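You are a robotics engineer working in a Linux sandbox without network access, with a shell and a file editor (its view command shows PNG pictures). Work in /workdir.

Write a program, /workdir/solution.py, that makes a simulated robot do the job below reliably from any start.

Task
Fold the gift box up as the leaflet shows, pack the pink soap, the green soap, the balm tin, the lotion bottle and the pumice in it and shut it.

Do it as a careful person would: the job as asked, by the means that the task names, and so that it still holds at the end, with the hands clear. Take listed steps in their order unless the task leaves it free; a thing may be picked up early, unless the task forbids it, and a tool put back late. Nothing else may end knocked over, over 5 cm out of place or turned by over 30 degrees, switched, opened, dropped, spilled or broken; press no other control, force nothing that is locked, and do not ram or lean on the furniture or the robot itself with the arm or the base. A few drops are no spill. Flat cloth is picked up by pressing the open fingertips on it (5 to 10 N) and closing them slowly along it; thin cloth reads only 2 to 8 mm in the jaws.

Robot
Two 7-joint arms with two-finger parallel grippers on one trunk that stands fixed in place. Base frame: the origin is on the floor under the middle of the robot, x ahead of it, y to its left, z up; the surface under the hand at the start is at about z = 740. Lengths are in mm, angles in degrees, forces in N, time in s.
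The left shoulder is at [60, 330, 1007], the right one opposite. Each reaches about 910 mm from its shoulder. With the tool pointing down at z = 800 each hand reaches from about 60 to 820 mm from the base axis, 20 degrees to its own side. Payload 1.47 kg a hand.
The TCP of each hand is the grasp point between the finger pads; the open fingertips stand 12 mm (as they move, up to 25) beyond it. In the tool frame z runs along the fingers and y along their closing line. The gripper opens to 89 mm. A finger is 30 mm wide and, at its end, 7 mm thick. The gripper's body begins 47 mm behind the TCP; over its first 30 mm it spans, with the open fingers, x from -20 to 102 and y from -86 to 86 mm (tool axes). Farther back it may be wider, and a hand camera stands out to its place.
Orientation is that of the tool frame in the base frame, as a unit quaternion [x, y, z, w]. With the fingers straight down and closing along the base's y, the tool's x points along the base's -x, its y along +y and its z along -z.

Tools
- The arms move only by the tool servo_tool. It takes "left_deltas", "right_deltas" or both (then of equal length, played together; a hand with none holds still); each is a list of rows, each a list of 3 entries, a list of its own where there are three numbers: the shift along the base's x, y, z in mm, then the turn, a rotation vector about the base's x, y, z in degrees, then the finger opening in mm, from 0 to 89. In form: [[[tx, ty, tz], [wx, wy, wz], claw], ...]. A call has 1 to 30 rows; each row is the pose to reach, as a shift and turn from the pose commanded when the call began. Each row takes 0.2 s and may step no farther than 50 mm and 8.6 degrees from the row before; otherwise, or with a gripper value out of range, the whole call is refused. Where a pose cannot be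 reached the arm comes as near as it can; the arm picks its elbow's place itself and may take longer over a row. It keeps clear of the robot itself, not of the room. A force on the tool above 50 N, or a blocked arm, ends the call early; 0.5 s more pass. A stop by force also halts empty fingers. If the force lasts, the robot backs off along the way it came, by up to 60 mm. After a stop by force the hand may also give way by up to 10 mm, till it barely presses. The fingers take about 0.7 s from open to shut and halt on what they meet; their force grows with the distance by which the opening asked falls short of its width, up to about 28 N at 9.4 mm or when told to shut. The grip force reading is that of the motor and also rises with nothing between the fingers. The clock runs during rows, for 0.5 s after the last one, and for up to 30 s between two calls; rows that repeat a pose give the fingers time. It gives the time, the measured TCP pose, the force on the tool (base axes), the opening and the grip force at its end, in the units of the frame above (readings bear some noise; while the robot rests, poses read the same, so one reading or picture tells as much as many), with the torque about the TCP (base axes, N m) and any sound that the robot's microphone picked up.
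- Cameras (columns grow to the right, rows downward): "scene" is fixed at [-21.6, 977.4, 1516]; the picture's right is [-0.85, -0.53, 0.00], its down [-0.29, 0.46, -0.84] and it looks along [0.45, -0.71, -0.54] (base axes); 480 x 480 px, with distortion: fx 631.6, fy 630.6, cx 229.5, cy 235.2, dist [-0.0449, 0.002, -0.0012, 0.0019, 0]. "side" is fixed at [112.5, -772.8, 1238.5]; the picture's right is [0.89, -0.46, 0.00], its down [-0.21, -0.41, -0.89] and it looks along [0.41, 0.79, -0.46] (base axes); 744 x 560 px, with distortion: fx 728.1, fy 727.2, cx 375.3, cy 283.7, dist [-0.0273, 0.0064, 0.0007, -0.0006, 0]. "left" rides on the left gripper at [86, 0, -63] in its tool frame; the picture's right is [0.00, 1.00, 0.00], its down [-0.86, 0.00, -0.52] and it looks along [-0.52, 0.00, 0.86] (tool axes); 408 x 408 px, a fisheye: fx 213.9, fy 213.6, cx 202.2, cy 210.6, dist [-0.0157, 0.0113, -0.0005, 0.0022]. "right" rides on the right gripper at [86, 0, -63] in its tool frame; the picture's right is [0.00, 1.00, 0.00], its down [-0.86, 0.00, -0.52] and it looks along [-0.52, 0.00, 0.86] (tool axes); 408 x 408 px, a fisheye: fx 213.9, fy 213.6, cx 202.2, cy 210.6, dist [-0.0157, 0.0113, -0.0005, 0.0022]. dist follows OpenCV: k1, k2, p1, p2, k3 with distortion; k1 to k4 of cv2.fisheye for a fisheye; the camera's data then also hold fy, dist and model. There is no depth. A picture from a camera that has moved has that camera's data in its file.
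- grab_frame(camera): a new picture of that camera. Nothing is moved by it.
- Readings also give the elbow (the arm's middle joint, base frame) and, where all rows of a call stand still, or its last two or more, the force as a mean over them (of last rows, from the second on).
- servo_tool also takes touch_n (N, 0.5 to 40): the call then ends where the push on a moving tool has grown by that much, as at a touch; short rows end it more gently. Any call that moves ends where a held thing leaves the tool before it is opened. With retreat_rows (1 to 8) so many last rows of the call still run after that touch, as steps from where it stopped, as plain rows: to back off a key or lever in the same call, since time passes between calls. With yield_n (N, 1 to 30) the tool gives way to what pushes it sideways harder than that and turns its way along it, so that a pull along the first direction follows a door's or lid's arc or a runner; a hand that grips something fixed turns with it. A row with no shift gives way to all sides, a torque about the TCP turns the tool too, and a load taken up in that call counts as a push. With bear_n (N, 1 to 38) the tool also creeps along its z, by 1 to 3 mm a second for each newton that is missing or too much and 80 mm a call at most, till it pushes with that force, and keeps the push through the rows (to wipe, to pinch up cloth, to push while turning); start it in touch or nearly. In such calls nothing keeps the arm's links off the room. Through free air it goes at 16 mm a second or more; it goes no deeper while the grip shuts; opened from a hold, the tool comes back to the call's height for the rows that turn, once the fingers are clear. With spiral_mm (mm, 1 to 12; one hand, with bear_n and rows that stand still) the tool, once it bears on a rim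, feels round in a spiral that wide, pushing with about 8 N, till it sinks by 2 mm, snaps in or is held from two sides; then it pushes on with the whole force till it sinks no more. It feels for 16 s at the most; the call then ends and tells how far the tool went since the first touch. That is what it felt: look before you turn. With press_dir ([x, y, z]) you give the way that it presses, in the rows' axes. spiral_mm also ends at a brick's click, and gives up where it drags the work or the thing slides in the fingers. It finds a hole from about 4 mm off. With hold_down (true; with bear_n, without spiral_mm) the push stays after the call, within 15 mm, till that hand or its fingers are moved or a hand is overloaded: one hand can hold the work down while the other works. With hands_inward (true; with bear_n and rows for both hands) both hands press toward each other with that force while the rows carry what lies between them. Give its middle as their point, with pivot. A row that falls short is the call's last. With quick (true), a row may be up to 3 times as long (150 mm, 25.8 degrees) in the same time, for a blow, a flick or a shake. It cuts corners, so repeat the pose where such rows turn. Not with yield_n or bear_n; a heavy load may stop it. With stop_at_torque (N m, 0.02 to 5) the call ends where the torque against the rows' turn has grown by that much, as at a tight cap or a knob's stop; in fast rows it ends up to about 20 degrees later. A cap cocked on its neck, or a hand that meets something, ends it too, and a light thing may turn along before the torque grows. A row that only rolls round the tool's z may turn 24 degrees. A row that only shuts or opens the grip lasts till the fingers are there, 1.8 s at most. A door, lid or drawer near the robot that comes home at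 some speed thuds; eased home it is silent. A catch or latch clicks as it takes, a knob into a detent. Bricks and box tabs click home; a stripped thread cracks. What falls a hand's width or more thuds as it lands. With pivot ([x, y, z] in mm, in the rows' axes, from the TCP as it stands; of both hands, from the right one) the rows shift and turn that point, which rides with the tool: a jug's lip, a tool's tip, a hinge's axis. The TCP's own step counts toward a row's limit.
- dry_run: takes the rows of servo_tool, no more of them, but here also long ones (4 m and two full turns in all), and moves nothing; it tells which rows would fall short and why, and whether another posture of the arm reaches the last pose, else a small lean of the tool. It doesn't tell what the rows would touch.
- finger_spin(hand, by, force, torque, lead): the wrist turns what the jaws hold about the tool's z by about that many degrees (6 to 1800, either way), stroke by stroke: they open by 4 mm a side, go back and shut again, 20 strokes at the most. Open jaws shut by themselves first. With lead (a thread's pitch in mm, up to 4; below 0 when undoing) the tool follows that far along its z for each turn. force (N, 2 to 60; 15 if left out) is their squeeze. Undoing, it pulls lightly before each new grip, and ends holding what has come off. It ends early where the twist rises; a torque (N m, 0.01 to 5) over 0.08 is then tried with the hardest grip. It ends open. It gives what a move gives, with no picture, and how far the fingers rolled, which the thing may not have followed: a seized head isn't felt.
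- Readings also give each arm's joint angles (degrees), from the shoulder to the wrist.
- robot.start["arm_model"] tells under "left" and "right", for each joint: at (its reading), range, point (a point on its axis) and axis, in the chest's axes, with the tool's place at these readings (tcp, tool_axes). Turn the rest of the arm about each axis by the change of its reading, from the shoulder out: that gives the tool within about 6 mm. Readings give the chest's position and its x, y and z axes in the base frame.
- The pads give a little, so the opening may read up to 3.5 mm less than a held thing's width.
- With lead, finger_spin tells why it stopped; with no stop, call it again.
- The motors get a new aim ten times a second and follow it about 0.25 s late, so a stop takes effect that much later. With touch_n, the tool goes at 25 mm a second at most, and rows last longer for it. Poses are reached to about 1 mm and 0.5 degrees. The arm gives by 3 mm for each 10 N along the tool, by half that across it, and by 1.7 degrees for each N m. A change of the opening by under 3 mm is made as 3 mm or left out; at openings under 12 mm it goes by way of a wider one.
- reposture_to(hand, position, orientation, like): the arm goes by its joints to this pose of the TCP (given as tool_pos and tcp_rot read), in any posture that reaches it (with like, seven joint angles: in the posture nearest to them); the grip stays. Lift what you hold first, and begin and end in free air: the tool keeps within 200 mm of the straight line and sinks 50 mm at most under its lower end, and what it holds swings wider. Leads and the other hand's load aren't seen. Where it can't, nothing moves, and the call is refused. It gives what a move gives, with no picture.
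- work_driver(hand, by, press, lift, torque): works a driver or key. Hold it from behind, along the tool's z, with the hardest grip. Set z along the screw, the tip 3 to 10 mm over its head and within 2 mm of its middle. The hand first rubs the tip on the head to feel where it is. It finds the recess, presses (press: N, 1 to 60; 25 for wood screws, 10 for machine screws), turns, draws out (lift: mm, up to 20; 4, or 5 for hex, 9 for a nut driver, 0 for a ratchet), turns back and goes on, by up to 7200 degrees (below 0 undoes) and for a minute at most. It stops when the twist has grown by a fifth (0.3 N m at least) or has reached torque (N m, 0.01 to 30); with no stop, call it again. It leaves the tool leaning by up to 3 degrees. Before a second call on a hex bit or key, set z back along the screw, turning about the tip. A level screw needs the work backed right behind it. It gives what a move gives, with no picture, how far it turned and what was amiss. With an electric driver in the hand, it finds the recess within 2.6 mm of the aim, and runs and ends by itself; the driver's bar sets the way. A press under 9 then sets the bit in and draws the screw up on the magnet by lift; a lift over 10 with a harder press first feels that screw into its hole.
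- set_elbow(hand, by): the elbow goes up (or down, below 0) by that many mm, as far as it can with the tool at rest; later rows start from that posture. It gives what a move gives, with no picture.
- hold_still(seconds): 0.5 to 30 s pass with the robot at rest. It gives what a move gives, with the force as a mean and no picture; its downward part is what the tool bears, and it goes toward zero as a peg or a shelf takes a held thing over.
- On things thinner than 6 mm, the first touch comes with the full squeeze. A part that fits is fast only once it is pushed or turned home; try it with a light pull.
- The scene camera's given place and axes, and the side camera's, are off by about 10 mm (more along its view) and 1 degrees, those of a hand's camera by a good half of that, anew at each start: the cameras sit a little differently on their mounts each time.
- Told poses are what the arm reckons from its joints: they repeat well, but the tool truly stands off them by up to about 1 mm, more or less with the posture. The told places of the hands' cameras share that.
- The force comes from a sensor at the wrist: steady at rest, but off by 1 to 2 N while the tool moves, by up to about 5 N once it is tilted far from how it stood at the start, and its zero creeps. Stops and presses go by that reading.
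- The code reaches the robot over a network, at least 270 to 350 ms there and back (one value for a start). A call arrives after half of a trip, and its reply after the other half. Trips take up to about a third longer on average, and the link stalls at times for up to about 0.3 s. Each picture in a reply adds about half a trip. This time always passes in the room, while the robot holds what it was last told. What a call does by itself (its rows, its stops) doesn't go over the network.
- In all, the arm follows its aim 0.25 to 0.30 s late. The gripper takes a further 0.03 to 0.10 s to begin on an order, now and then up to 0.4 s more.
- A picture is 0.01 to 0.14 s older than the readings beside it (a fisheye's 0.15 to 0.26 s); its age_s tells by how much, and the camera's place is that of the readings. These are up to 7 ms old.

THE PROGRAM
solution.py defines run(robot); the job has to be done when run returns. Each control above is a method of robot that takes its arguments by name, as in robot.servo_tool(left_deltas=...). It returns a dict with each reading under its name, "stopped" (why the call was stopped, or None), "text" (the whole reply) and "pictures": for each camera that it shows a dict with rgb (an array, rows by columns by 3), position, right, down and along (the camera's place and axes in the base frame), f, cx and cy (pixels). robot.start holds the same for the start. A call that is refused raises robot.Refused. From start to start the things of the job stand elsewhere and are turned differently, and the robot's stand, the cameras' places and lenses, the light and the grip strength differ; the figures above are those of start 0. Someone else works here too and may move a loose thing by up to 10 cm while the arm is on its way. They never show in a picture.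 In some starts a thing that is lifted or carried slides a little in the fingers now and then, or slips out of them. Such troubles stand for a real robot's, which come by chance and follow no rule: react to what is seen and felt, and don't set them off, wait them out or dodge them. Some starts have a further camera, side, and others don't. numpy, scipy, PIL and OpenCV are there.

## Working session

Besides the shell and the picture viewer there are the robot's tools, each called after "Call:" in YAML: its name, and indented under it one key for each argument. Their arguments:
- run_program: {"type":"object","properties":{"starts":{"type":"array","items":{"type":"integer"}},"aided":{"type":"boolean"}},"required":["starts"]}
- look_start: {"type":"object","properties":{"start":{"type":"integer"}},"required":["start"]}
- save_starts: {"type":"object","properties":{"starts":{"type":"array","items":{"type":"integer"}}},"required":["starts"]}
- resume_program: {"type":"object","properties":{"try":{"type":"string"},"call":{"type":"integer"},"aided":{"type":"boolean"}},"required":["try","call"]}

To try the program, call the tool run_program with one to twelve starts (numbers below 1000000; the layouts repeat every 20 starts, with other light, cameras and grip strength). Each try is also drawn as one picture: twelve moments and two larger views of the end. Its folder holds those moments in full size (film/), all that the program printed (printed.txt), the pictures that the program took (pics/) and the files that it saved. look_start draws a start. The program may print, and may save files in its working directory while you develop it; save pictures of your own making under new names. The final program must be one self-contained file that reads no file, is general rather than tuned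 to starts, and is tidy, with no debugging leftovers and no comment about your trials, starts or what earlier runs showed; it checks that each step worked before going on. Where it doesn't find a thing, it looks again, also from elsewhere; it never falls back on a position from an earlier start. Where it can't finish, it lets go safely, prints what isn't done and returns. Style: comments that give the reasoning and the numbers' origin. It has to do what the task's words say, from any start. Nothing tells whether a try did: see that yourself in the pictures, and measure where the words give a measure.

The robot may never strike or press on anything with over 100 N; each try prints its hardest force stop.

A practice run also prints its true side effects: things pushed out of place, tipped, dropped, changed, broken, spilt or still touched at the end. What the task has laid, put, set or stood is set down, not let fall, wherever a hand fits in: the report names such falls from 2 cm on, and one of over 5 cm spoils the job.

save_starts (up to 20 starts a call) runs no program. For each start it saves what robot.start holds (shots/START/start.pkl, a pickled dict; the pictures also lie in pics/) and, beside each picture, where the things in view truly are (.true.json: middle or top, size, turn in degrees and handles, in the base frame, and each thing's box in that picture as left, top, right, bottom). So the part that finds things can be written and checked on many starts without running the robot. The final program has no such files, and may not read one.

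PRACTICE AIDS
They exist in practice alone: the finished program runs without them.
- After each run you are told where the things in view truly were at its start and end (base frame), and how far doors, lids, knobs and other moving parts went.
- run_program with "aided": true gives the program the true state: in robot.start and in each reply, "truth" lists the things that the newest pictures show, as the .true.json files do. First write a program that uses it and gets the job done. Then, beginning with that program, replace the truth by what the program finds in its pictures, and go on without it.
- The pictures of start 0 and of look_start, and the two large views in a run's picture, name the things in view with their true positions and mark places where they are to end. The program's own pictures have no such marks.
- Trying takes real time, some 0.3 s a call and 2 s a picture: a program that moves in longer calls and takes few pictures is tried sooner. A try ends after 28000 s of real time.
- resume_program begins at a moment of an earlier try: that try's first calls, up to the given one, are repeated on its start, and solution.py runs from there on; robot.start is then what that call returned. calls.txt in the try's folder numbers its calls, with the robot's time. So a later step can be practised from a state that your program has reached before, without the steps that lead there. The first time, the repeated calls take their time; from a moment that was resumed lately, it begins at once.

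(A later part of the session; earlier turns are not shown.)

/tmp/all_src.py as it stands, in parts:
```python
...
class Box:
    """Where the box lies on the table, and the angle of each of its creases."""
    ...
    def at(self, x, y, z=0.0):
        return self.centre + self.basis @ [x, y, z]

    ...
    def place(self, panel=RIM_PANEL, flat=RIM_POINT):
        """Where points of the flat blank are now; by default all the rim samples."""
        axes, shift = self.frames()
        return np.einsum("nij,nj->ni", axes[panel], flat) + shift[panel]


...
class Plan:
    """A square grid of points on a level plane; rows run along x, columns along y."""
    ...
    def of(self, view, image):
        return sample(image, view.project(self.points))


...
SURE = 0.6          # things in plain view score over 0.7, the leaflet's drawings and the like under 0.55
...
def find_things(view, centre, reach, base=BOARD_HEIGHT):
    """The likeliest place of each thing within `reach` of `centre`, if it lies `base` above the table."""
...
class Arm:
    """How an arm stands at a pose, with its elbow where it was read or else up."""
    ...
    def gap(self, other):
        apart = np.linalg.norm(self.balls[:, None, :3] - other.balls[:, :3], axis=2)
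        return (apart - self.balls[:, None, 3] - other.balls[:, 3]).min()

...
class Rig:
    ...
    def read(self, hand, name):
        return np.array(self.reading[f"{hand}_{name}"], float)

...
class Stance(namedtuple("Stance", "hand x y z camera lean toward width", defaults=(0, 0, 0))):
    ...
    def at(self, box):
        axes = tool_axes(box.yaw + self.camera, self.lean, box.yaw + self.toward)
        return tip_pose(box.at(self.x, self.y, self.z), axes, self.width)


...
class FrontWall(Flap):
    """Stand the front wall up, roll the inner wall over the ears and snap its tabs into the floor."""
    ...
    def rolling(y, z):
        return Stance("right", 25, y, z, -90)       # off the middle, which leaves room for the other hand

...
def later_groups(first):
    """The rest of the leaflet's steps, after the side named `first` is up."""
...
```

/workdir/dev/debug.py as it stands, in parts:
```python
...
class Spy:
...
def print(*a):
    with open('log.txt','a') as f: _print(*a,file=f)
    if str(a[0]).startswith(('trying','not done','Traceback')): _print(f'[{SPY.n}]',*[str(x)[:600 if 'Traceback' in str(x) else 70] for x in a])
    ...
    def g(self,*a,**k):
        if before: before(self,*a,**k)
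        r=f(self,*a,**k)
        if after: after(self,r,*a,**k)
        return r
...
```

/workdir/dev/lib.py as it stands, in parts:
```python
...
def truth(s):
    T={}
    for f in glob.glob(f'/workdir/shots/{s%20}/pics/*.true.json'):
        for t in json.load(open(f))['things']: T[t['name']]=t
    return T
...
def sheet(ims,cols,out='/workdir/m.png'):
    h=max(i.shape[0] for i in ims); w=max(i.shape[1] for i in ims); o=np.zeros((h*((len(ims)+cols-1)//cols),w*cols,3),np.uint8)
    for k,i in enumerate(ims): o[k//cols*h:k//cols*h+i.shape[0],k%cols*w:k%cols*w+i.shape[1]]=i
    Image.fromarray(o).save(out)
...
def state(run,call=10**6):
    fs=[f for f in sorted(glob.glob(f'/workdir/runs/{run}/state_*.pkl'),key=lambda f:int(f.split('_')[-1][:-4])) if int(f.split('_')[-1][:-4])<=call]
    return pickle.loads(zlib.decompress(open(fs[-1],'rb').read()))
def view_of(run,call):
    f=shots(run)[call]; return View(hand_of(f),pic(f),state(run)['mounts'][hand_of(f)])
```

Call:
run_program:
  starts: [4,5,6,7]
  aided: true

```text
start 4: the program ran to its end; ended at 1020 s after 487 calls; force stops 0; side effects: none; picture: runs/049_start4/film.png
truly, at the start (base frame, mm): gift box middle [478.0, 228.0, 741.0], turned -66.0 degrees; pink soap middle [414.0, -244.0, 759.0], turned -46.0 degrees; gift box inside top [480.0, 229.0, 743.0], turned -66.0 degrees; green soap middle [555.0, -274.0, 759.0], turned -46.0 degrees; balm tin middle [495.0, -333.0, 758.0], turned -46.0 degrees; lotion bottle middle [475.0, -192.0, 759.0], turned -46.0 degrees; pumice middle [536.0, -139.0, 759.0], turned -46.0 degrees; gift box right front ear middle [437.0, 77.0, 741.0], turned to -0.0 degrees (shut 90.0, open 0.0); gift box front wall middle [389.0, 188.0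, 741.0], turned to -0.0 degrees (shut 90.0, open 0.0); gift box right side middle [528.0, 118.0, 741.0], turned to 0.0 degrees (shut 90.0, open 0.0); gift box wall top middle [364.0, 177.0, 741.0], turned to -0.0 degrees (shut 90.0, open 0.0); gift box inner wall middle [339.0, 165.0, 741.0], turned to -0.0 degrees (shut 90.0, open 0.0); gift box fittings board middle [528.0, -231.0, 744.0], turned -46.0 degrees; gift box right back ear middle [617.0, 159.0, 741.0], turned to 0.0 degrees (shut 90.0, open 0.0); gift box back wall middle [568.0, 269.0, 741.0], turned to -0.0 degrees (shut 90.0, open 0.0); gift box left front ear middle [338.0, 297.0, 741.0], turned to -0.0 degrees (shut 90.0, open 0.0)
truly, at the end (base frame, mm): gift box middle [373.0, 137.0, 741.0], turned -86.0 degrees; pink soap middle [341.0, 193.0, 753.0], turned 4.0 degrees; gift box inside top [375.0, 137.0, 743.0], turned -86.0 degrees; green soap middle [345.0, 138.0, 753.0], turned 4.0 degrees; balm tin middle [405.0, 191.0, 752.0], turned 78.0 degrees; lotion bottle middle [410.0, 100.0, 753.0], turned -86.0 degrees; pumice middle [349.0, 82.0, 753.0], turned 4.0 degrees; gift box right lid wing middle [382.0, 44.0, 770.0], turned to 87.7 degrees (shut 90.0, open 0.0); gift box right side middle [380.0, 40.0, 766.0], turned to 89.2 degrees (shut 90.0, open 0.0); gift box left lid wing middle [369.0, 229.0, 770.0], turned to 87.7 degrees (shut 90.0, open 0.0); gift box left side middle [367.0, 233.0, 766.0], turned to 89.2 degrees (shut 90.0, open 0.0); gift box left back ear middle [439.0, 211.0, 766.0], turned to 90.5 degrees (shut 90.0, open 0.0); gift box right back ear middle [448.0, 72.0, 766.0], turned to 91.3 degrees (shut 90.0, open 0.0); gift box lid middle [378.0, 137.0, 789.0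], turned to 90.4 degrees (shut 90.0, open 0.0); gift box right front ear middle [307.0, 64.0, 766.0], turned to 89.6 degrees (shut 90.0, open 0.0); gift box back wall middle [447.0, 142.0, 766.0], turned to 90.5 degrees (shut 90.0, open 0.0)
truly, parts that move: gift box right front ear turns from 90 (shut) to 0 (open) degrees: -0 at the start, -8.7 to 157 on the way, 89.6 at the end; gift box front wall turns from 90 (shut) to 0 (open) degrees: -0 at the start, -0.2 to 90.7 on the way, 89.5 at the end; gift box right side turns from 90 (shut) to 0 (open) degrees: 0 at the start, 0 to 138.7 on the way, 89.2 at the end; gift box wall top turns from 90 (shut) to 0 (open) degrees: -0 at the start, -0 to 81.5 on the way, 80.1 at the end; gift box inner wall turns from 90 (shut) to 0 (open) degrees: -0 at the start, -0 to 125.2 on the way, 98.9 at the end; gift box right back ear turns from 90 (shut) to 0 (open) degrees: 0 at the start, -8.7 to 160.5 on the way, 91.3 at the end; gift box back wall turns from 90 (shut) to 0 (open) degrees: -0 at the start, -0.2 to 90.5 on the way, 90.5 at the end; gift box left front ear turns from 90 (shut) to 0 (open) degrees: -0 at the start, -10.7 to 156.5 on the way, 89.6 at the end
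[429] trying again: the pumice is no longer where it was seen

start 5: the program ran to its end; ended at 461 s after 201 calls; force stops 0; side effects: gift box inner is still touched; picture: runs/049_start5/film.png
truly, at the start (base frame, mm): gift box middle [371.0, 322.0, 741.0], turned -73.0 degrees; pink soap middle [462.0, -200.0, 759.0], turned 24.0 degrees; gift box inside top [372.0, 322.0, 743.0], turned -73.0 degrees; green soap middle [540.0, -79.0, 759.0], turned 24.0 degrees; balm tin middle [574.0, -156.0, 758.0], turned 24.0 degrees; lotion bottle middle [435.0, -125.0, 759.0], turned 24.0 degrees; pumice middle [407.0, -50.0, 759.0], turned 24.0 degrees; gift box right back ear middle [500.0, 236.0, 741.0], turned to 0.0 degrees (shut 90.0, open 0.0); gift box back wall middle [464.0, 351.0, 741.0], turned to -0.0 degrees (shut 90.0, open 0.0); gift box right side middle [407.0, 206.0, 741.0], turned to 0.0 degrees (shut 90.0, open 0.0); gift box right lid wing middle [589.0, 275.0, 741.0], turned to 0.0 degrees (shut 90.0, open 0.0); gift box lid middle [553.0, 379.0, 741.0], turned to 0.0 degrees (shut 90.0, open 0.0); gift box front wall middle [277.0, 292.0, 741.0], turned to -0.0 degrees (shut 90.0, open 0.0); gift box right front ear middle [311.0, 177.0, 741.0], turned to -0.0 degrees (shut 90.0, open 0.0); gift box left back ear middle [428.0, 466.0, 741.0], turned to 0.0 degrees (shut 90.0, open 0.0); gift box left side middle [335.0, 437.0, 741.0], turned to 0.0 degrees (shut 90.0, open 0.0)
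truly, at the end (base frame, mm): gift box middle [477.0, 262.0, 741.0], turned -76.0 degrees; pink soap middle [462.0, -200.0, 759.0], turned 24.0 degrees; gift box inside top [479.0, 263.0, 743.0], turned -76.0 degrees; green soap middle [540.0, -79.0, 759.0], turned 24.0 degrees; balm tin middle [574.0, -156.0, 758.0], turned 24.0 degrees; lotion bottle middle [435.0, -125.0, 759.0], turned 24.0 degrees; pumice middle [407.0, -50.0, 759.0], turned 24.0 degrees; gift box inner wall middle [418.0, 247.0, 804.0], turned to 75.2 degrees (shut 90.0, open 0.0); gift box wall top middle [397.0, 242.0, 792.0], turned to 4.1 degrees (shut 90.0, open 0.0); gift box front wall middle [402.0, 243.0, 765.0], turned to 80.3 degrees (shut 90.0, open 0.0); gift box right front ear middle [425.0, 175.0, 770.0], turned to 87.6 degrees (shut 90.0, open 0.0); gift box left front ear middle [390.0, 314.0, 770.0], turned to 87.5 degrees (shut 90.0, open 0.0); gift box right side middle [502.0, 165.0, 765.0], turned to 81.2 degrees (shut 90.0, open 0.0); gift box left side middle [453.0, 359.0, 765.0], turned to 80.9 degrees (shut 90.0, open 0.0); gift box right back ear middle [567.0, 209.0, 769.0], turned to 82.6 degrees (shut 90.0, open 0.0); gift box left back ear middle [533.0, 352.0, 769.0], turned to 79.2 degrees (shut 90.0, open 0.0)
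truly, parts that move: gift box right back ear turns from 90 (shut) to 0 (open) degrees: 0 at the start, -8.2 to 153.4 on the way, 82.6 at the end; gift box back wall turns from 90 (shut) to 0 (open) degrees: -0 at the start, -0 to 0.3 on the way, 0.3 at the end; gift box right side turns from 90 (shut) to 0 (open) degrees: 0 at the start, 0 to 138.5 on the way, 81.2 at the end; gift box right lid wing turns from 90 (shut) to 0 (open) degrees: 0 at the start, 0 to 0.2 on the way, 0.2 at the end; gift box lid turns from 90 (shut) to 0 (open) degrees: 0 at the start, -0.2 to 0 on the way, -0.2 at the end; gift box front wall turns from 90 (shut) to 0 (open) degrees: -0 at the start, -0.1 to 88.1 on the way, 80.3 at the end; gift box right front ear turns from 90 (shut) to 0 (open) degrees: -0 at the start, -8.2 to 159.8 on the way, 87.6 at the end; gift box left back ear turns from 90 (shut) to 0 (open) degrees: 0 at the start, -11.3 to 152.9 on the way, 79.2 at the end
[198] trying again: a pose was out of reach
[199] Traceback elf.groups[1:])
  File "solution.py", line 1572, in g
    r=f(self,*a,**k)
  File "solution.py", line 1419, in finish
    self.inspect(steps)
    ~~~~~~~~~~~~^^^^^^^
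  File "solution.py", line 1572, in g
    r=f(self,*a,**k)
  File "solution.py", line 1335, in inspect
    rig.rise(hand, self.height())
    ~~~~~~~~^^^^^^^^^^^^^^^^^^^^^
  File "solution.py", line 691, in rise
    self.go(hand, shifted(self.aim[hand], UP * 8), lifted(shifted(self.aim[hand], UP * 8), height))
    ~~~~~~~^^^^^^^^^^^^^^^^^^^^^^^^^^^^^^^^^^^^^^^^^^^^^^^^^^^^^^^^^^^^^^^^^^^^^^^^^^^^^^^^^^^^^^^^
  File "solut
[199] not done: front wall, flap, left wing, left back ear, right wing, righ

start 6: the program ran to its end; ended at 1044 s after 489 calls; force stops 1, the hardest at 50 N; side effects: none; picture: runs/049_start6/film.png
truly, at the start (base frame, mm): gift box middle [478.0, 248.0, 741.0], turned -86.0 degrees; pink soap middle [527.0, -84.0, 759.0], turned 160.0 degrees; gift box inside top [479.0, 248.0, 743.0], turned -86.0 degrees; green soap middle [387.0, -119.0, 759.0], turned 160.0 degrees; balm tin middle [416.0, -39.0, 758.0], turned 160.0 degrees; lotion bottle middle [496.0, -158.0, 759.0], turned 160.0 degrees; pumice middle [464.0, -231.0, 759.0], turned 160.0 degrees; gift box fittings board middle [431.0, -145.0, 744.0], turned 160.0 degrees; gift box right front ear middle [385.0, 122.0, 741.0], turned to -0.0 degrees (shut 90.0, open 0.0); gift box front wall middle [380.0, 242.0, 741.0], turned to -0.0 degrees (shut 90.0, open 0.0); gift box right side middle [485.0, 128.0, 741.0], turned to 0.0 degrees (shut 90.0, open 0.0); gift box wall top middle [352.0, 241.0, 741.0], turned to -0.0 degrees (shut 90.0, open 0.0); gift box inner wall middle [325.0, 239.0, 741.0], turned to -0.0 degrees (shut 90.0, open 0.0); gift box right back ear middle [583.0, 134.0, 741.0], turned to 0.0 degrees (shut 90.0, open 0.0); gift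 box back wall middle [576.0, 254.0, 741.0], turned to -0.0 degrees (shut 90.0, open 0.0); gift box left front ear middle [371.0, 362.0, 741.0], turned to -0.0 degrees (shut 90.0, open 0.0)
truly, at the end (base frame, mm): gift box middle [338.0, 180.0, 741.0], turned -82.0 degrees; pink soap middle [302.0, 232.0, 753.0], turned -172.0 degrees; gift box inside top [339.0, 180.0, 743.0], turned -82.0 degrees; green soap middle [310.0, 178.0, 753.0], turned -172.0 degrees; balm tin middle [367.0, 235.0, 752.0], turned -116.0 degrees; lotion bottle middle [375.0, 162.0, 753.0], turned 99.0 degrees; pumice middle [317.0, 123.0, 753.0], turned -172.0 degrees; gift box right lid wing middle [352.0, 88.0, 771.0], turned to 87.6 degrees (shut 90.0, open 0.0); gift box right side middle [351.0, 84.0, 766.0], turned to 89.1 degrees (shut 90.0, open 0.0); gift box left lid wing middle [326.0, 272.0, 771.0], turned to 87.6 degrees (shut 90.0, open 0.0); gift box left back ear middle [398.0, 258.0, 766.0], turned to 90.5 degrees (shut 90.0, open 0.0); gift box left side middle [324.0, 275.0, 766.0], turned to 89.1 degrees (shut 90.0, open 0.0); gift box right back ear middle [417.0, 120.0, 766.0], turned to 90.0 degrees (shut 90.0, open 0.0); gift box lid middle [342.0, 180.0, 789.0], turned to 89.6 degrees (shut 90.0, open 0.0); gift box right front ear middle [277.0, 103.0, 766.0], turned to 89.6 degrees (shut 90.0, open 0.0); gift box wall top middle [267.0, 170.0, 790.0], turned to 80.4 degrees (shut 90.0, open 0.0)
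truly, parts that move: gift box right front ear turns from 90 (shut) to 0 (open) degrees: -0 at the start, -13.2 to 155.1 on the way, 89.6 at the end; gift box front wall turns from 90 (shut) to 0 (open) degrees: -0 at the start, -0.1 to 90.7 on the way, 89.5 at the end; gift box right side turns from 90 (shut) to 0 (open) degrees: 0 at the start, 0 to 140.9 on the way, 89.1 at the end; gift box wall top turns from 90 (shut) to 0 (open) degrees: -0 at the start, -0 to 82.2 on the way, 80.4 at the end; gift box inner wall turns from 90 (shut) to 0 (open) degrees: -0 at the start, -0 to 126.3 on the way, 98.7 at the end; gift box right back ear turns from 90 (shut) to 0 (open) degrees: 0 at the start, -13.2 to 158.1 on the way, 90 at the end; gift box back wall turns from 90 (shut) to 0 (open) degrees: -0 at the start, -0.4 to 90.5 on the way, 90.5 at the end; gift box left front ear turns from 90 (shut) to 0 (open) degrees: -0 at the start, -11.4 to 153.1 on the way, 89.6 at the end
[331] trying again: stopped in row 3 (left hand): the force on the tool passed its limit a

start 7: the program ran to its end; ended at 1337 s after 607 calls; force stops 1, the hardest at 50 N; side effects: none; picture: runs/049_start7/film.png
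truly, at the start (base frame, mm): gift box middle [484.0, 152.0, 741.0], turned -110.0 degrees; pink soap middle [591.0, -130.0, 759.0], turned 179.0 degrees; gift box inside top [486.0, 152.0, 743.0], turned -110.0 degrees; green soap middle [470.0, -208.0, 759.0], turned 179.0 degrees; balm tin middle [472.0, -123.0, 758.0], turned 179.0 degrees; lotion bottle middle [585.0, -209.0, 759.0], turned 179.0 degrees; pumice middle [579.0, -289.0, 759.0], turned 179.0 degrees; gift box fittings board middle [520.0, -219.0, 744.0], turned 179.0 degrees; gift box front wall middle [392.0, 185.0, 741.0], turned to -0.0 degrees (shut 90.0, open 0.0); gift box right side middle [443.0, 39.0, 741.0], turned to 0.0 degrees (shut 90.0, open 0.0); gift box wall top middle [366.0, 195.0, 741.0], turned to -0.0 degrees (shut 90.0, open 0.0); gift box right front ear middle [349.0, 73.0, 741.0], turned to -0.0 degrees (shut 90.0, open 0.0); gift box inner wall middle [341.0, 204.0, 741.0], turned to -0.0 degrees (shut 90.0, open 0.0); gift box back wall middle [576.0, 119.0, 741.0], turned to -0.0 degrees (shut 90.0, open 0.0); gift box right back ear middle [535.0, 6.0, 741.0], turned to 0.0 degrees (shut 90.0, open 0.0); gift box left side middle [525.0, 266.0, 741.0], turned to 0.0 degrees (shut 90.0, open 0.0)
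truly, at the end (base frame, mm): gift box middle [473.0, 141.0, 741.0], turned -86.0 degrees; pink soap middle [442.0, 197.0, 753.0], turned 4.0 degrees; gift box inside top [475.0, 141.0, 743.0], turned -86.0 degrees; green soap middle [448.0, 142.0, 753.0], turned 4.0 degrees; balm tin middle [504.0, 194.0, 752.0], turned -87.0 degrees; lotion bottle middle [510.0, 103.0, 753.0], turned -86.0 degrees; pumice middle [579.0, -289.0, 759.0], turned 179.0 degrees; gift box wall top middle [403.0, 137.0, 790.0], turned to 79.3 degrees (shut 90.0, open 0.0); gift box lid middle [640.0, 152.0, 814.0], turned to -0.8 degrees (shut 90.0, open 0.0); gift box right back ear middle [547.0, 76.0, 766.0], turned to 92.4 degrees (shut 90.0, open 0.0); gift box lid flap middle [680.0, 154.0, 869.0], turned to 98.9 degrees (shut 90.0, open 0.0); gift box right lid wing middle [640.0, 48.0, 827.0], turned to 51.2 degrees (shut 90.0, open 0.0); gift box right side middle [480.0, 44.0, 766.0], turned to 88.7 degrees (shut 90.0, open 0.0); gift box back wall middle [566.0, 147.0, 757.0], turned to 38.4 degrees (shut 90.0, open 0.0); gift box inner wall middle [406.0, 137.0, 767.0], turned to 99.6 degrees (shut 90.0, open 0.0); gift box left back ear middle [539.0, 215.0, 766.0], turned to 92.2 degrees (shut 90.0, open 0.0)
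truly, parts that move: gift box front wall turns from 90 (shut) to 0 (open) degrees: -0 at the start, -0.1 to 90.7 on the way, 89.5 at the end; gift box right side turns from 90 (shut) to 0 (open) degrees: 0 at the start, 0 to 138.5 on the way, 88.7 at the end; gift box wall top turns from 90 (shut) to 0 (open) degrees: -0 at the start, -0 to 81.2 on the way, 79.3 at the end; gift box right front ear turns from 90 (shut) to 0 (open) degrees: -0 at the start, -8.2 to 154.2 on the way, 89.6 at the end; gift box inner wall turns from 90 (shut) to 0 (open) degrees: -0 at the start, -0 to 123.8 on the way, 99.6 at the end; gift box back wall turns from 90 (shut) to 0 (open) degrees: -0 at the start, -0.4 to 82.8 on the way, 38.4 at the end; gift box right back ear turns from 90 (shut) to 0 (open) degrees: 0 at the start, -8.2 to 161 on the way, 92.4 at the end; gift box left side turns from 90 (shut) to 0 (open) degrees: 0 at the start, 0 to 138.6 on the way, 89.3 at the end
[49] trying again: stopped in row 4 (left hand): the force on the tool passed its limit a
[419] trying again: the pink soap is no longer where it was seen
[429] trying again: the pink soap is no longer where it was seen
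[439] trying again: the pink soap is no longer where it was seen
[449] trying again: the pink soap is no longer where it was seen
[459] trying again: the pink soap is no longer where it was seen
[541] trying again: the pumice is no longer where it was seen
[551] trying again: the pumice is no longer where it was seen
[561] trying again: the pumice is no longer where it was seen
[571] trying again: the pumice is no longer where it was seen
[581] trying again: the pumice is no longer where it was seen
[591] trying again: the pumice is no longer where it was seen
[601] trying again: the pumice is no longer where it was seen
[605] not done: packing, lid (the pumice could not be put into the box)
```

```bash
cd /workdir; echo 5; tail -32 runs/049_start5/log.txt | cut -c1-220 | grep -v "^    \+[~^]\|File"; echo 6; grep -n "trying" -B9 -A4 runs/049_start6/log.txt | cut -c1-220; echo 7; grep -n "trying again: stopped" -B14 -A6 runs/049_start7/log.txt | cut -c1-220
```

```text
5
[197 453s]        r tip [ -0.7 -90.1  35.8] F [-0.2 -2.7  0.9] w 0.0  rbe=83 rs=82 fw=85 rfe=88 lbe=79 ls=81 wt=2 iw=59 lfe=88
   ~[198]  ['right hand out of reach, approached as far as the arm can: row 13 (row 13: the arm would meet the other arm; short by 5.0 mm and 0.0 degrees)']
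trying again: a pose was out of reach
[198 456s]   at upset l tip [-1.9 53.6  9.6] F [ 0.1  4.9 27.4] w 0.0 | r tip [ 24.9 -70.6  65.5] F [ 0.6 -1.4  1.2] w 0.0
   ~[199]  ['right hand out of reach, approached as far as the arm can: row 1 (row 1: the arm would meet the other arm; short by 8.0 mm and 0.0 degrees)']
Traceback elf.groups[1:])
    r=f(self,*a,**k)
    self.inspect(steps)
    r=f(self,*a,**k)
    rig.rise(hand, self.height())
    self.go(hand, shifted(self.aim[hand], UP * 8), lifted(shifted(self.aim[hand], UP * 8), height))
    return self.play({hand: way}, **options)
    r=f(self,*a,**k)
    raise Upset(stopped or "a pose was out of reach")
<run_path>.Upset: a pose was out of reach

not done: front wall, flap, left wing, left back ear, right wing, right back ear, back wall, packing, lid (a pose was out of reach)
[199 457s]   at upset l tip [-1.9 53.6  9.6] F [-0.1  5.  27.5] w 0.0 | r tip [ 24.7 -70.9  65.6] F [ 0.6 -1.6  1.5] w 0.0
   ~[200]  ['right hand out of reach, approached as far as the arm can: row 1 (row 1: the arm would meet the other arm; short by 8.0 mm and 0.0 degrees)']
[201 461s] end
6
243-[322 687s]   see2 526/558 box [362.5 176. ] -84.8 err [-1.2 -1.4] 0.2 fl=98/99 lbe=88/91 lw=49/46 rbe=96/90 rw=49/43
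244-[322 687s] == group ['back wall']
245-[322 687s]   spare 26
246-[322 687s]   carry_out
247-[326 698s]   hold l tip [-29.8  -9.6   8.3] F [ 1.  -1.4 24.3] w 0.0
248-[329 704s]   see1 256/308 box [363.5 175.9] -85.0 err [-0.9 -0.5] -0.0 fl=98/99 lbe=88/91 lw=49/46 rbe=96/90 rw=48/43
249-[329 704s]   step back wall right
250-[330 707s]        r tip [ 99.4 186.   17. ] F [ 0.   0.2 -0.2] w 69.9  rbe=90 lbe=91 lw=46 rw=43 fl=99
251-   ~[331] stopped in row 3 (left hand): the force on the tool passed its limit at 50 N (the readings are from after the stop); the commanded pose is now the mea []
252:trying again: stopped in row 3 (left hand): the force on the tool passed its limit at 50 N (the readings are from after the stop); the commanded pose is now the measured one
253-[331 709s]   at upset l tip [-31.2 -11.1   8.7] F [ 0.1 -1.   1.5] w 0.0 | r tip [ 89.3 186.1  19.2] F [ 0.2 -0.4 -0.4] w 3.2
254-[332 711s]        r tip [ 89.7 186.2  18.7] F [ 0.6  0.7 -0.2] w 33.9  rbe=90 lbe=91 lw=46 rw=51 fl=99
255-[332 711s]    grip 34 r tip [ 89.7 186.2  18.7] F [ 0.6  0.7 -0.2] w 33.9
256-[340 722s]   see2 523/562 box [363.1 179.8] -82.1 err [-0.9 -0.8] -0.1 fl=98/99 lbe=88/91 lw=49/46 rbe=96/90 rw=49/46
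7
33-[37 89s]   see1 192/192 box [484.5 151.9] -110.0 err [ 1.2 -0.1] 0.0 
34-[37 89s]   step left side left
35-[38 92s]        l tip [-165.6   -0.6    8.8] F [-0.3  0.4 -0.3] w 0.0  
36-[39 94s]        l tip [-165.5   -0.7    0.4] F [ 0.1  0.6 -0.2] w 0.0 ['touch_n'] 
37-[40 96s]        l tip [-160.     0.5    0.1] F [-5.2  0.9  0.5] w 0.0  
38-[41 97s]        l tip [-159.9    0.4    0.4] F [-10.4   2.3   0. ] w 0.0  
39-[42 99s]        l tip [-159.8    0.3    0.5] F [-12.    1.4  -0.3] w 0.0  
40-[43 100s]        l tip [-159.6    0.4    3.5] F [-12.1   1.7  -1. ] w 0.0  ls=4
41-[44 102s]        l tip [-158.6    0.3    8.5] F [-11.8   1.7  -1.4] w 0.0  ls=10
42-[45 103s]        l tip [-157.     0.3   14.7] F [-14.1   1.   -0.9] w 0.0  ls=17
43-[46 105s]        l tip [-151.9    0.4   25.8] F [-12.3  -0.    2. ] w 0.0  ls=32
44-[47 106s]        l tip [-142.7    0.6   37.3] F [-11.2  -1.4   6.6] w 0.0  ls=50
45-[48 108s]        l tip [-128.7    1.1   45.8] F [-6.5 -2.4  6.9] w 0.0  ls=69
46-   ~[49] stopped in row 4 (left hand): the force on the tool passed its limit at 50 N (the readings are from after the stop); the commanded pose is now the mea []
47:trying again: stopped in row 4 (left hand): the force on the tool passed its limit at 50 N (the readings are from after the stop); the commanded pose is now the measured one
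48-[49 110s]   at upset l tip [-118.4    2.3   46. ] F [-2.7  0.7 -1.2] w 0.0 | r tip [29.9  1.4  8.8] F [ 1.6 -1.   2.8] w 0.0
49-[55 122s]   parked right
50-[55 122s]   jump right
51-[59 131s]   see2 420/457 box [485.4 149.5] -109.6 err [0.3 0.6] 0.4 ls=41/42
52-[59 131s]   carry_out
53-[63 142s]   hold r tip [29.3  1.4  8.3] F [ 0.6 -0.1 26.3] w 0.0
```

```bash
cd /workdir; grep -n "found" runs/049_start{4,7}/log.txt | cut -c1-200 | head -24; cat > dev/t_l2.py <<'E'
exec(open('/workdir/dev/lib.py').read())
ims=[]; SURE=.1
for run,n,files in (('049_start7','pink soap',[416,419]),('049_start7','pumice',[538,541]),('049_start4','pumice',[426,429])):
    for f in files:
        v=view_of(run,f)
        T=truth(int(run[-1]))[n]; c=np.array(T['centre'])
        print(run,f,[(t.name,round(t.score,2),t.place[:2].round(),round(t.yaw)) for t in find_things(v,c,40).values()],c)
        pl=Plan(c,100,0.5,27); ims.append(pl.of(v,v.rgb).astype(np.uint8)); ims.append(v.rgb.astype(np.uint8))
sheet(ims,4)
E
python3 dev/t_l2.py
```

```text
runs/049_start4/log.txt:271:[354 752s]    found pink soap score 0.95 base 9.0 [ 415.6 -244.1] 133 [ 414. -244.  759.] -46.0
runs/049_start4/log.txt:289:[372 789s]    found green soap score 0.95 base 9.0 [ 556.6 -274.1] 135 [ 555. -274.  759.] -46.0
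runs/049_start4/log.txt:307:[390 826s]    found balm tin score 0.96 base 9.0 [ 495.9 -333.9] 5 [ 495. -333.  758.] -46.0
runs/049_start4/log.txt:327:[409 867s]    found lotion bottle score 0.96 base 9.0 [ 470.5 -186.2] 135 [ 475. -192.  759.] -46.0
runs/049_start4/log.txt:345:[426 903s]    found pumice score 0.91 base 9.0 [ 536.5 -138.9] 133 [ 536. -139.  759.] -46.0
runs/049_start4/log.txt:358:[438 922s]    found pumice score 0.92 base 9.0 [ 487.1 -168.9] 135 [ 486. -169.  759.] -45.0
runs/049_start7/log.txt:305:[416 918s]    found pink soap score 0.95 base 9.0 [ 592.  -127.9] 0 [ 591. -130.  759.] 179.0
runs/049_start7/log.txt:316:[426 940s]    found pink soap score 0.95 base 9.0 [ 592.  -127.9] 0 [ 591. -130.  759.] 179.0
runs/049_start7/log.txt:327:[436 962s]    found pink soap score 0.95 base 9.0 [ 592.  -127.9] 0 [ 591. -130.  759.] 179.0
runs/049_start7/log.txt:338:[446 984s]    found pink soap score 0.94 base 9.0 [ 592.  -127.9] 0 [ 591. -130.  759.] 179.0
runs/049_start7/log.txt:349:[456 1005s]    found pink soap score 0.95 base 9.0 [ 592.  -127.9] 0 [ 591. -130.  759.] 179.0
runs/049_start7/log.txt:360:[466 1027s]    found pink soap score 0.95 base 9.0 [ 592.  -127.9] 0 [ 591. -130.  759.] 179.0
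runs/049_start7/log.txt:378:[484 1068s]    found green soap score 0.95 base 9.0 [ 471.3 -206.6] 0 [ 470. -208.  759.] 179.0
runs/049_start7/log.txt:396:[502 1107s]    found balm tin score 0.96 base 9.0 [ 472.  -121.2] 5 [ 472. -123.  758.] 179.0
runs/049_start7/log.txt:416:[521 1147s]    found lotion bottle score 0.96 base 9.0 [ 594.1 -208.2] 0 [ 585. -209.  759.] 179.0
runs/049_start7/log.txt:434:[538 1186s]    found pumice score 0.93 base 9.0 [ 580.  -287.8] 0 [ 579. -289.  759.] 179.0
runs/049_start7/log.txt:445:[548 1207s]    found pumice score 0.92 base 9.0 [ 579.3 -287.8] 0 [ 579. -289.  759.] 179.0
runs/049_start7/log.txt:456:[558 1229s]    found pumice score 0.93 base 9.0 [ 580.  -287.8] 0 [ 579. -289.  759.] 179.0
runs/049_start7/log.txt:467:[568 1251s]    found pumice score 0.92 base 9.0 [ 580.  -287.8] 0 [ 579. -289.  759.] 179.0
runs/049_start7/log.txt:478:[578 1275s]    found pumice score 0.93 base 9.0 [ 579.3 -287.8] 0 [ 579. -289.  759.] 179.0
runs/049_start7/log.txt:489:[588 1296s]    found pumice score 0.93 base 9.0 [ 580.  -287.8] 0 [ 579. -289.  759.] 179.0
runs/049_start7/log.txt:500:[598 1318s]    found pumice score 0.93 base 9.0 [ 580.  -287.8] 0 [ 579. -289.  759.] 179.0
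049_start7 416 [('pink soap', np.float64(0.94), array([ 592., -128.]), 0), ('lotion bottle', np.float64(0.29), array([ 620., -125.]), 10), ('pumice', np.float64(0.14), array([ 567., -127.]), 171)] [ 591. -130.  759.]
049_start7 419 [('lotion bottle', np.float64(0.42), array([ 567., -157.]), 2), ('pink soap', np.float64(0.31), array([ 601., -140.]), 90), ('pumice', np.float64(0.25), array([ 560., -105.]), 2)] [ 591. -130.  759.]
049_start7 538 [('pumice', np.float64(0.93), array([ 580., -288.]), 0)] [ 579. -289.  759.]
049_start7 541 [('lotion bottle', np.float64(0.32), array([ 543., -278.]), 84), ('pumice', np.float64(0.25), array([ 546., -303.]), 96), ('balm tin', np.float64(0.23), array([ 588., -289.]), 24)] [ 579. -289.  759.]
049_start4 426 [('pumice', np.float64(0.91), array([ 536., -139.]), 133)] [ 536. -139.  759.]
049_start4 429 [('balm tin', np.float64(0.22), array([ 573., -143.]), 16), ('pumice', np.float64(0.22), array([ 534., -165.]), 114)] [ 536. -139.  759.]
```

View /workdir/m.png

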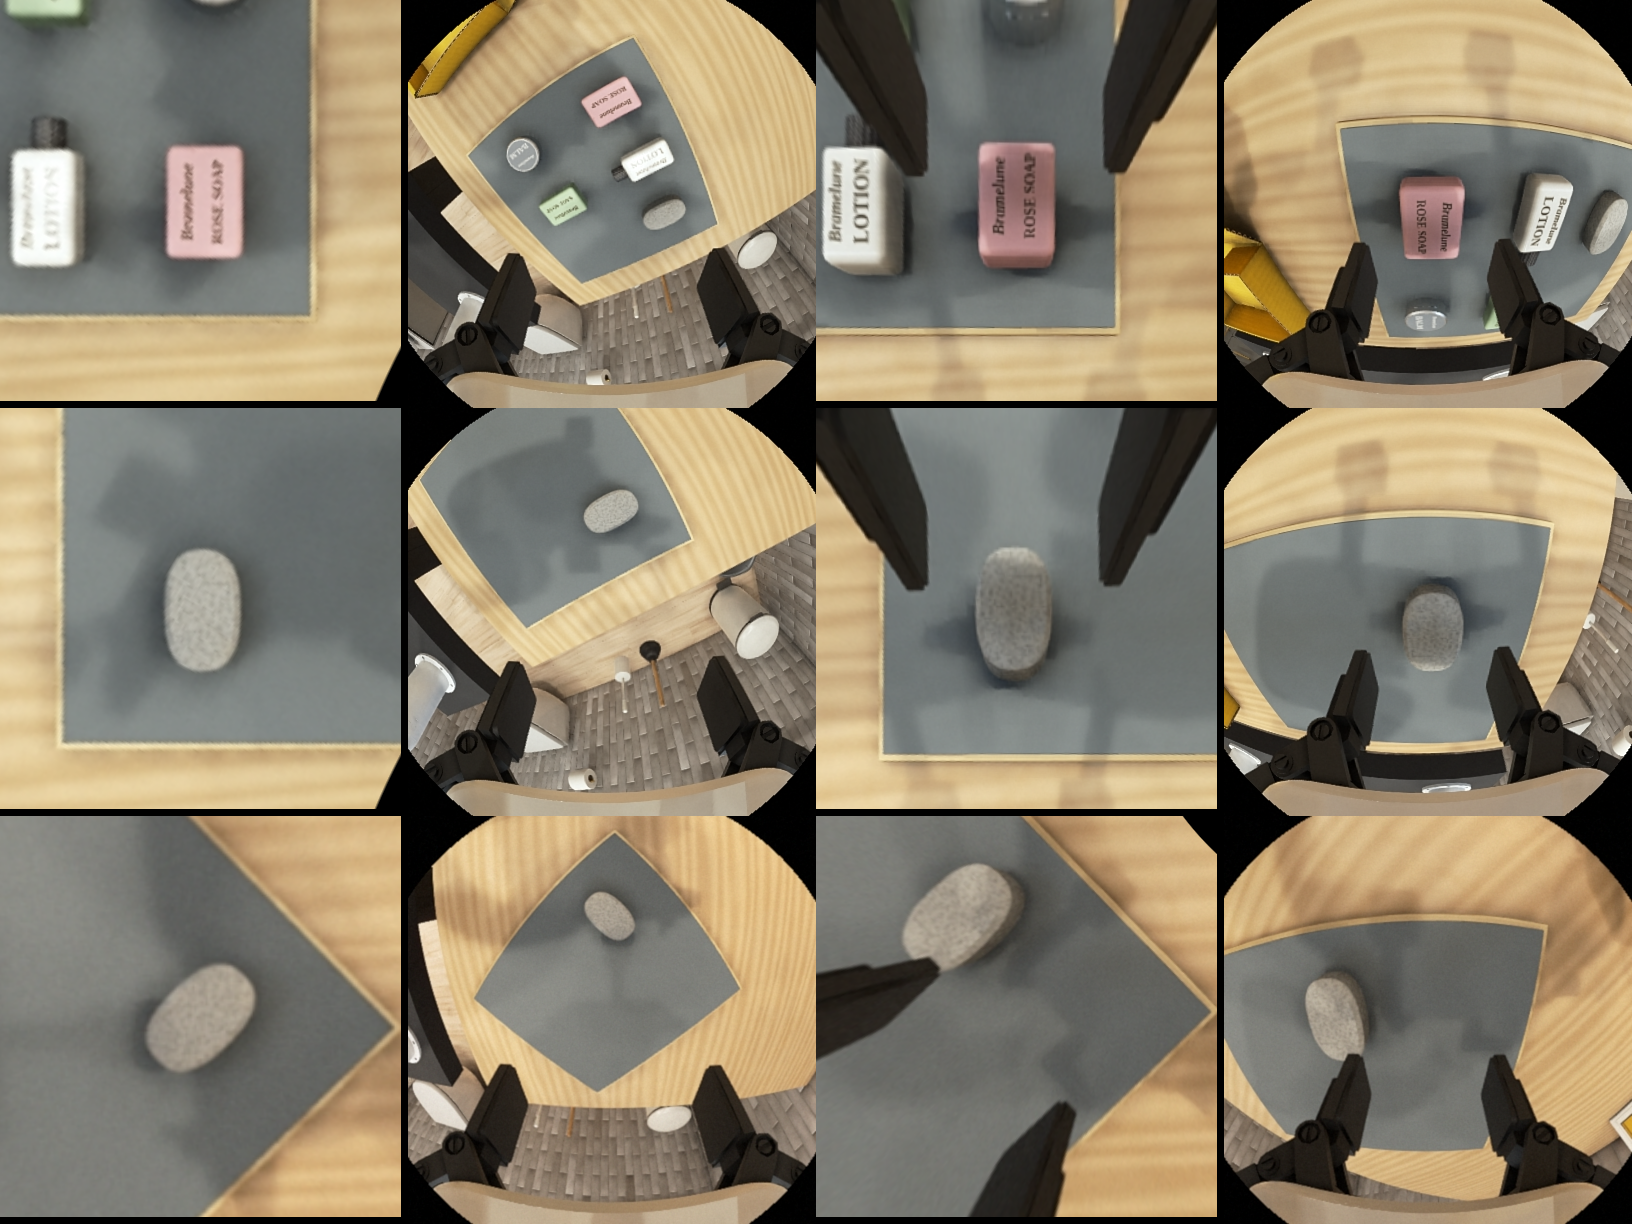

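```bash
cd /workdir; grep -n "== group\|spare\|jump\|parked\|see2\|hold" runs/049_start5/log.txt | cut -c1-150; tail -3 runs/049_start5/calls.txt | cut -c1-300; ls runs/049_start5/film; cat > /tmp/g.py <<'E'
exec(open('/workdir/dev/lib.py').read())
st=state('049_start5'); box=Box(*st['box']); g=later_groups(st['first'])[2]; H=Arm('left',g.holder.at(box)); print(box.centre,box.yaw,H.elbow,H.roll,H.spare)
for y,z in FrontWall.OVER+FrontWall.DOWN:
    a=Arm('right',FrontWall.rolling(y,z).at(box)); d=np.linalg.norm(a.balls[:,None,:3]-H.balls[:,:3],axis=2)-a.balls[:,None,3]-H.balls[:,3]; i,j=np.unravel_index(d.argmin(),d.shape)
    print(y,z,round(a.gap(H)),a.elbow,round(a.roll),i,j,a.balls[i],H.balls[j])
E
python3 /tmp/g.py
```

```text
1:[0 0s]   jump right
11:[15 36s]   parked left
21:[29 69s]   parked right
22:[29 69s]   jump right
25:[30 75s] == group first side
31:[35 93s]   hold r tip [28.6  2.6  8.1] F [ 0.5 -1.8 26.2] w 0.0
48:[59 145s]   see2 445/445 box [371.4 318.7] -73.0 err [ 1. -1.] -0.0 ls=86/83
49:[59 145s] == group ['right side', 'right front ear', 'right back ear', 'right side']
50:[59 145s]   spare -30
53:[72 184s]   see2 472/473 box [410.6 259.3] -85.9 err [ 0.7 -0.5] 0.1 ls=86/83
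55:[76 195s]   hold l tip [-29.8   1.    7.8] F [ 0.5 -1.3 28.4] w 0.0
92:[119 287s]   see2 488/490 box [410.3 261.1] -85.3 err [ 0.8 -0.8] -0.3 ls=85/83 rs=88/83 rfe=80/84 rbe=81/83
93:[119 287s] == group ['left front ear', 'left back ear', 'left side']
94:[119 287s]   spare 21
96:[123 299s]   hold r tip [27.9  0.7  8.4] F [ 0.6 -0.5 22.6] w 0.0
116:[149 352s]   see2 465/467 box [410.2 261.4] -85.3 err [ 0.5 -0.8] -0.3 ls=85/84 lfe=81/81 lbe=80/79 rs=88/82 rfe=82/84 rbe=82/83
117:[149 352s] == group ['front wall']
118:[149 352s]   spare -43
121:[162 383s]   see2 531/534 box [470.  257.8] -75.4 err [ 0.2 -0.1] -0.4 ls=86/84 lfe=82/81 lbe=80/79 rs=88/82 rfe=82/84 rbe=83/83
123:[166 395s]   hold l tip [ 0.3 48.6 10. ] F [ 0.6 -2.1 27.7] w 0.0
199 457.4 s servo_tool
200 458.5 s servo_tool
201 460.7 s servo_tool
00_0s.png
01_27s.png
02_47s.png
03_75s.png
04_101s.png
05_127s.png
06_173s.png
07_206s.png
08_263s.png
09_330s.png
10_388s.png
11_461s.png
[469.96 257.77 740.  ] -75.42408737682757 [ 262.19  337.95 1225.36] 32.310808468528975 155.8434295813977
-91 59 51 [ 178.93 -134.07 1196.98] 136 13 21 [ 388.18  210.68 1037.6    42.  ] [ 429.31  343.59 1097.15   58.  ]
-75 64 42 [ 185.87 -130.51 1188.62] 137 13 21 [ 403.67  214.7  1042.6    42.  ] [ 429.31  343.59 1097.15   58.  ]
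-55 71 33 [ 194.83 -125.83 1176.59] 138 13 21 [ 423.03  219.74 1049.6    42.  ] [ 429.31  343.59 1097.15   58.  ]
-36 62 29 [ 205.32 -118.73 1158.23] 139 13 20 [ 441.41  224.52 1040.6    42.  ] [ 485.01  345.47 1054.42   58.  ]
-22 55 21 [ 213.1  -113.68 1142.61] 140 14 14 [498.51 239.37 933.6   28.  ] [535.08 287.   886.1   28.  ]
-22 42 13 [ 214.32 -111.97 1138.42] 140 14 14 [498.51 239.37 920.6   28.  ] [535.08 287.   886.1   28.  ]
-27 31 12 [ 212.97 -111.68 1139.51] 140 14 14 [493.68 238.11 909.6   28.  ] [535.08 287.   886.1   28.  ]
-31 20 13 [ 212.26 -110.92 1139.09] 139 14 14 [489.8 237.1 898.6  28. ] [535.08 287.   886.1   28.  ]
-35 10 15 [ 211.53 -110.15 1138.64] 139 14 14 [485.93 236.1  888.6   28.  ] [535.08 287.   886.1   28.  ]
-40 5 19 [ 209.84 -110.33 1140.86] 139 14 14 [481.09 234.84 883.6   28.  ] [535.08 287.   886.1   28.  ]
-54 4.5 32 [ 203.53 -113.13 1151.89] 138 14 14 [467.54 231.31 883.1   28.  ] [535.08 287.   886.1   28.  ]
```

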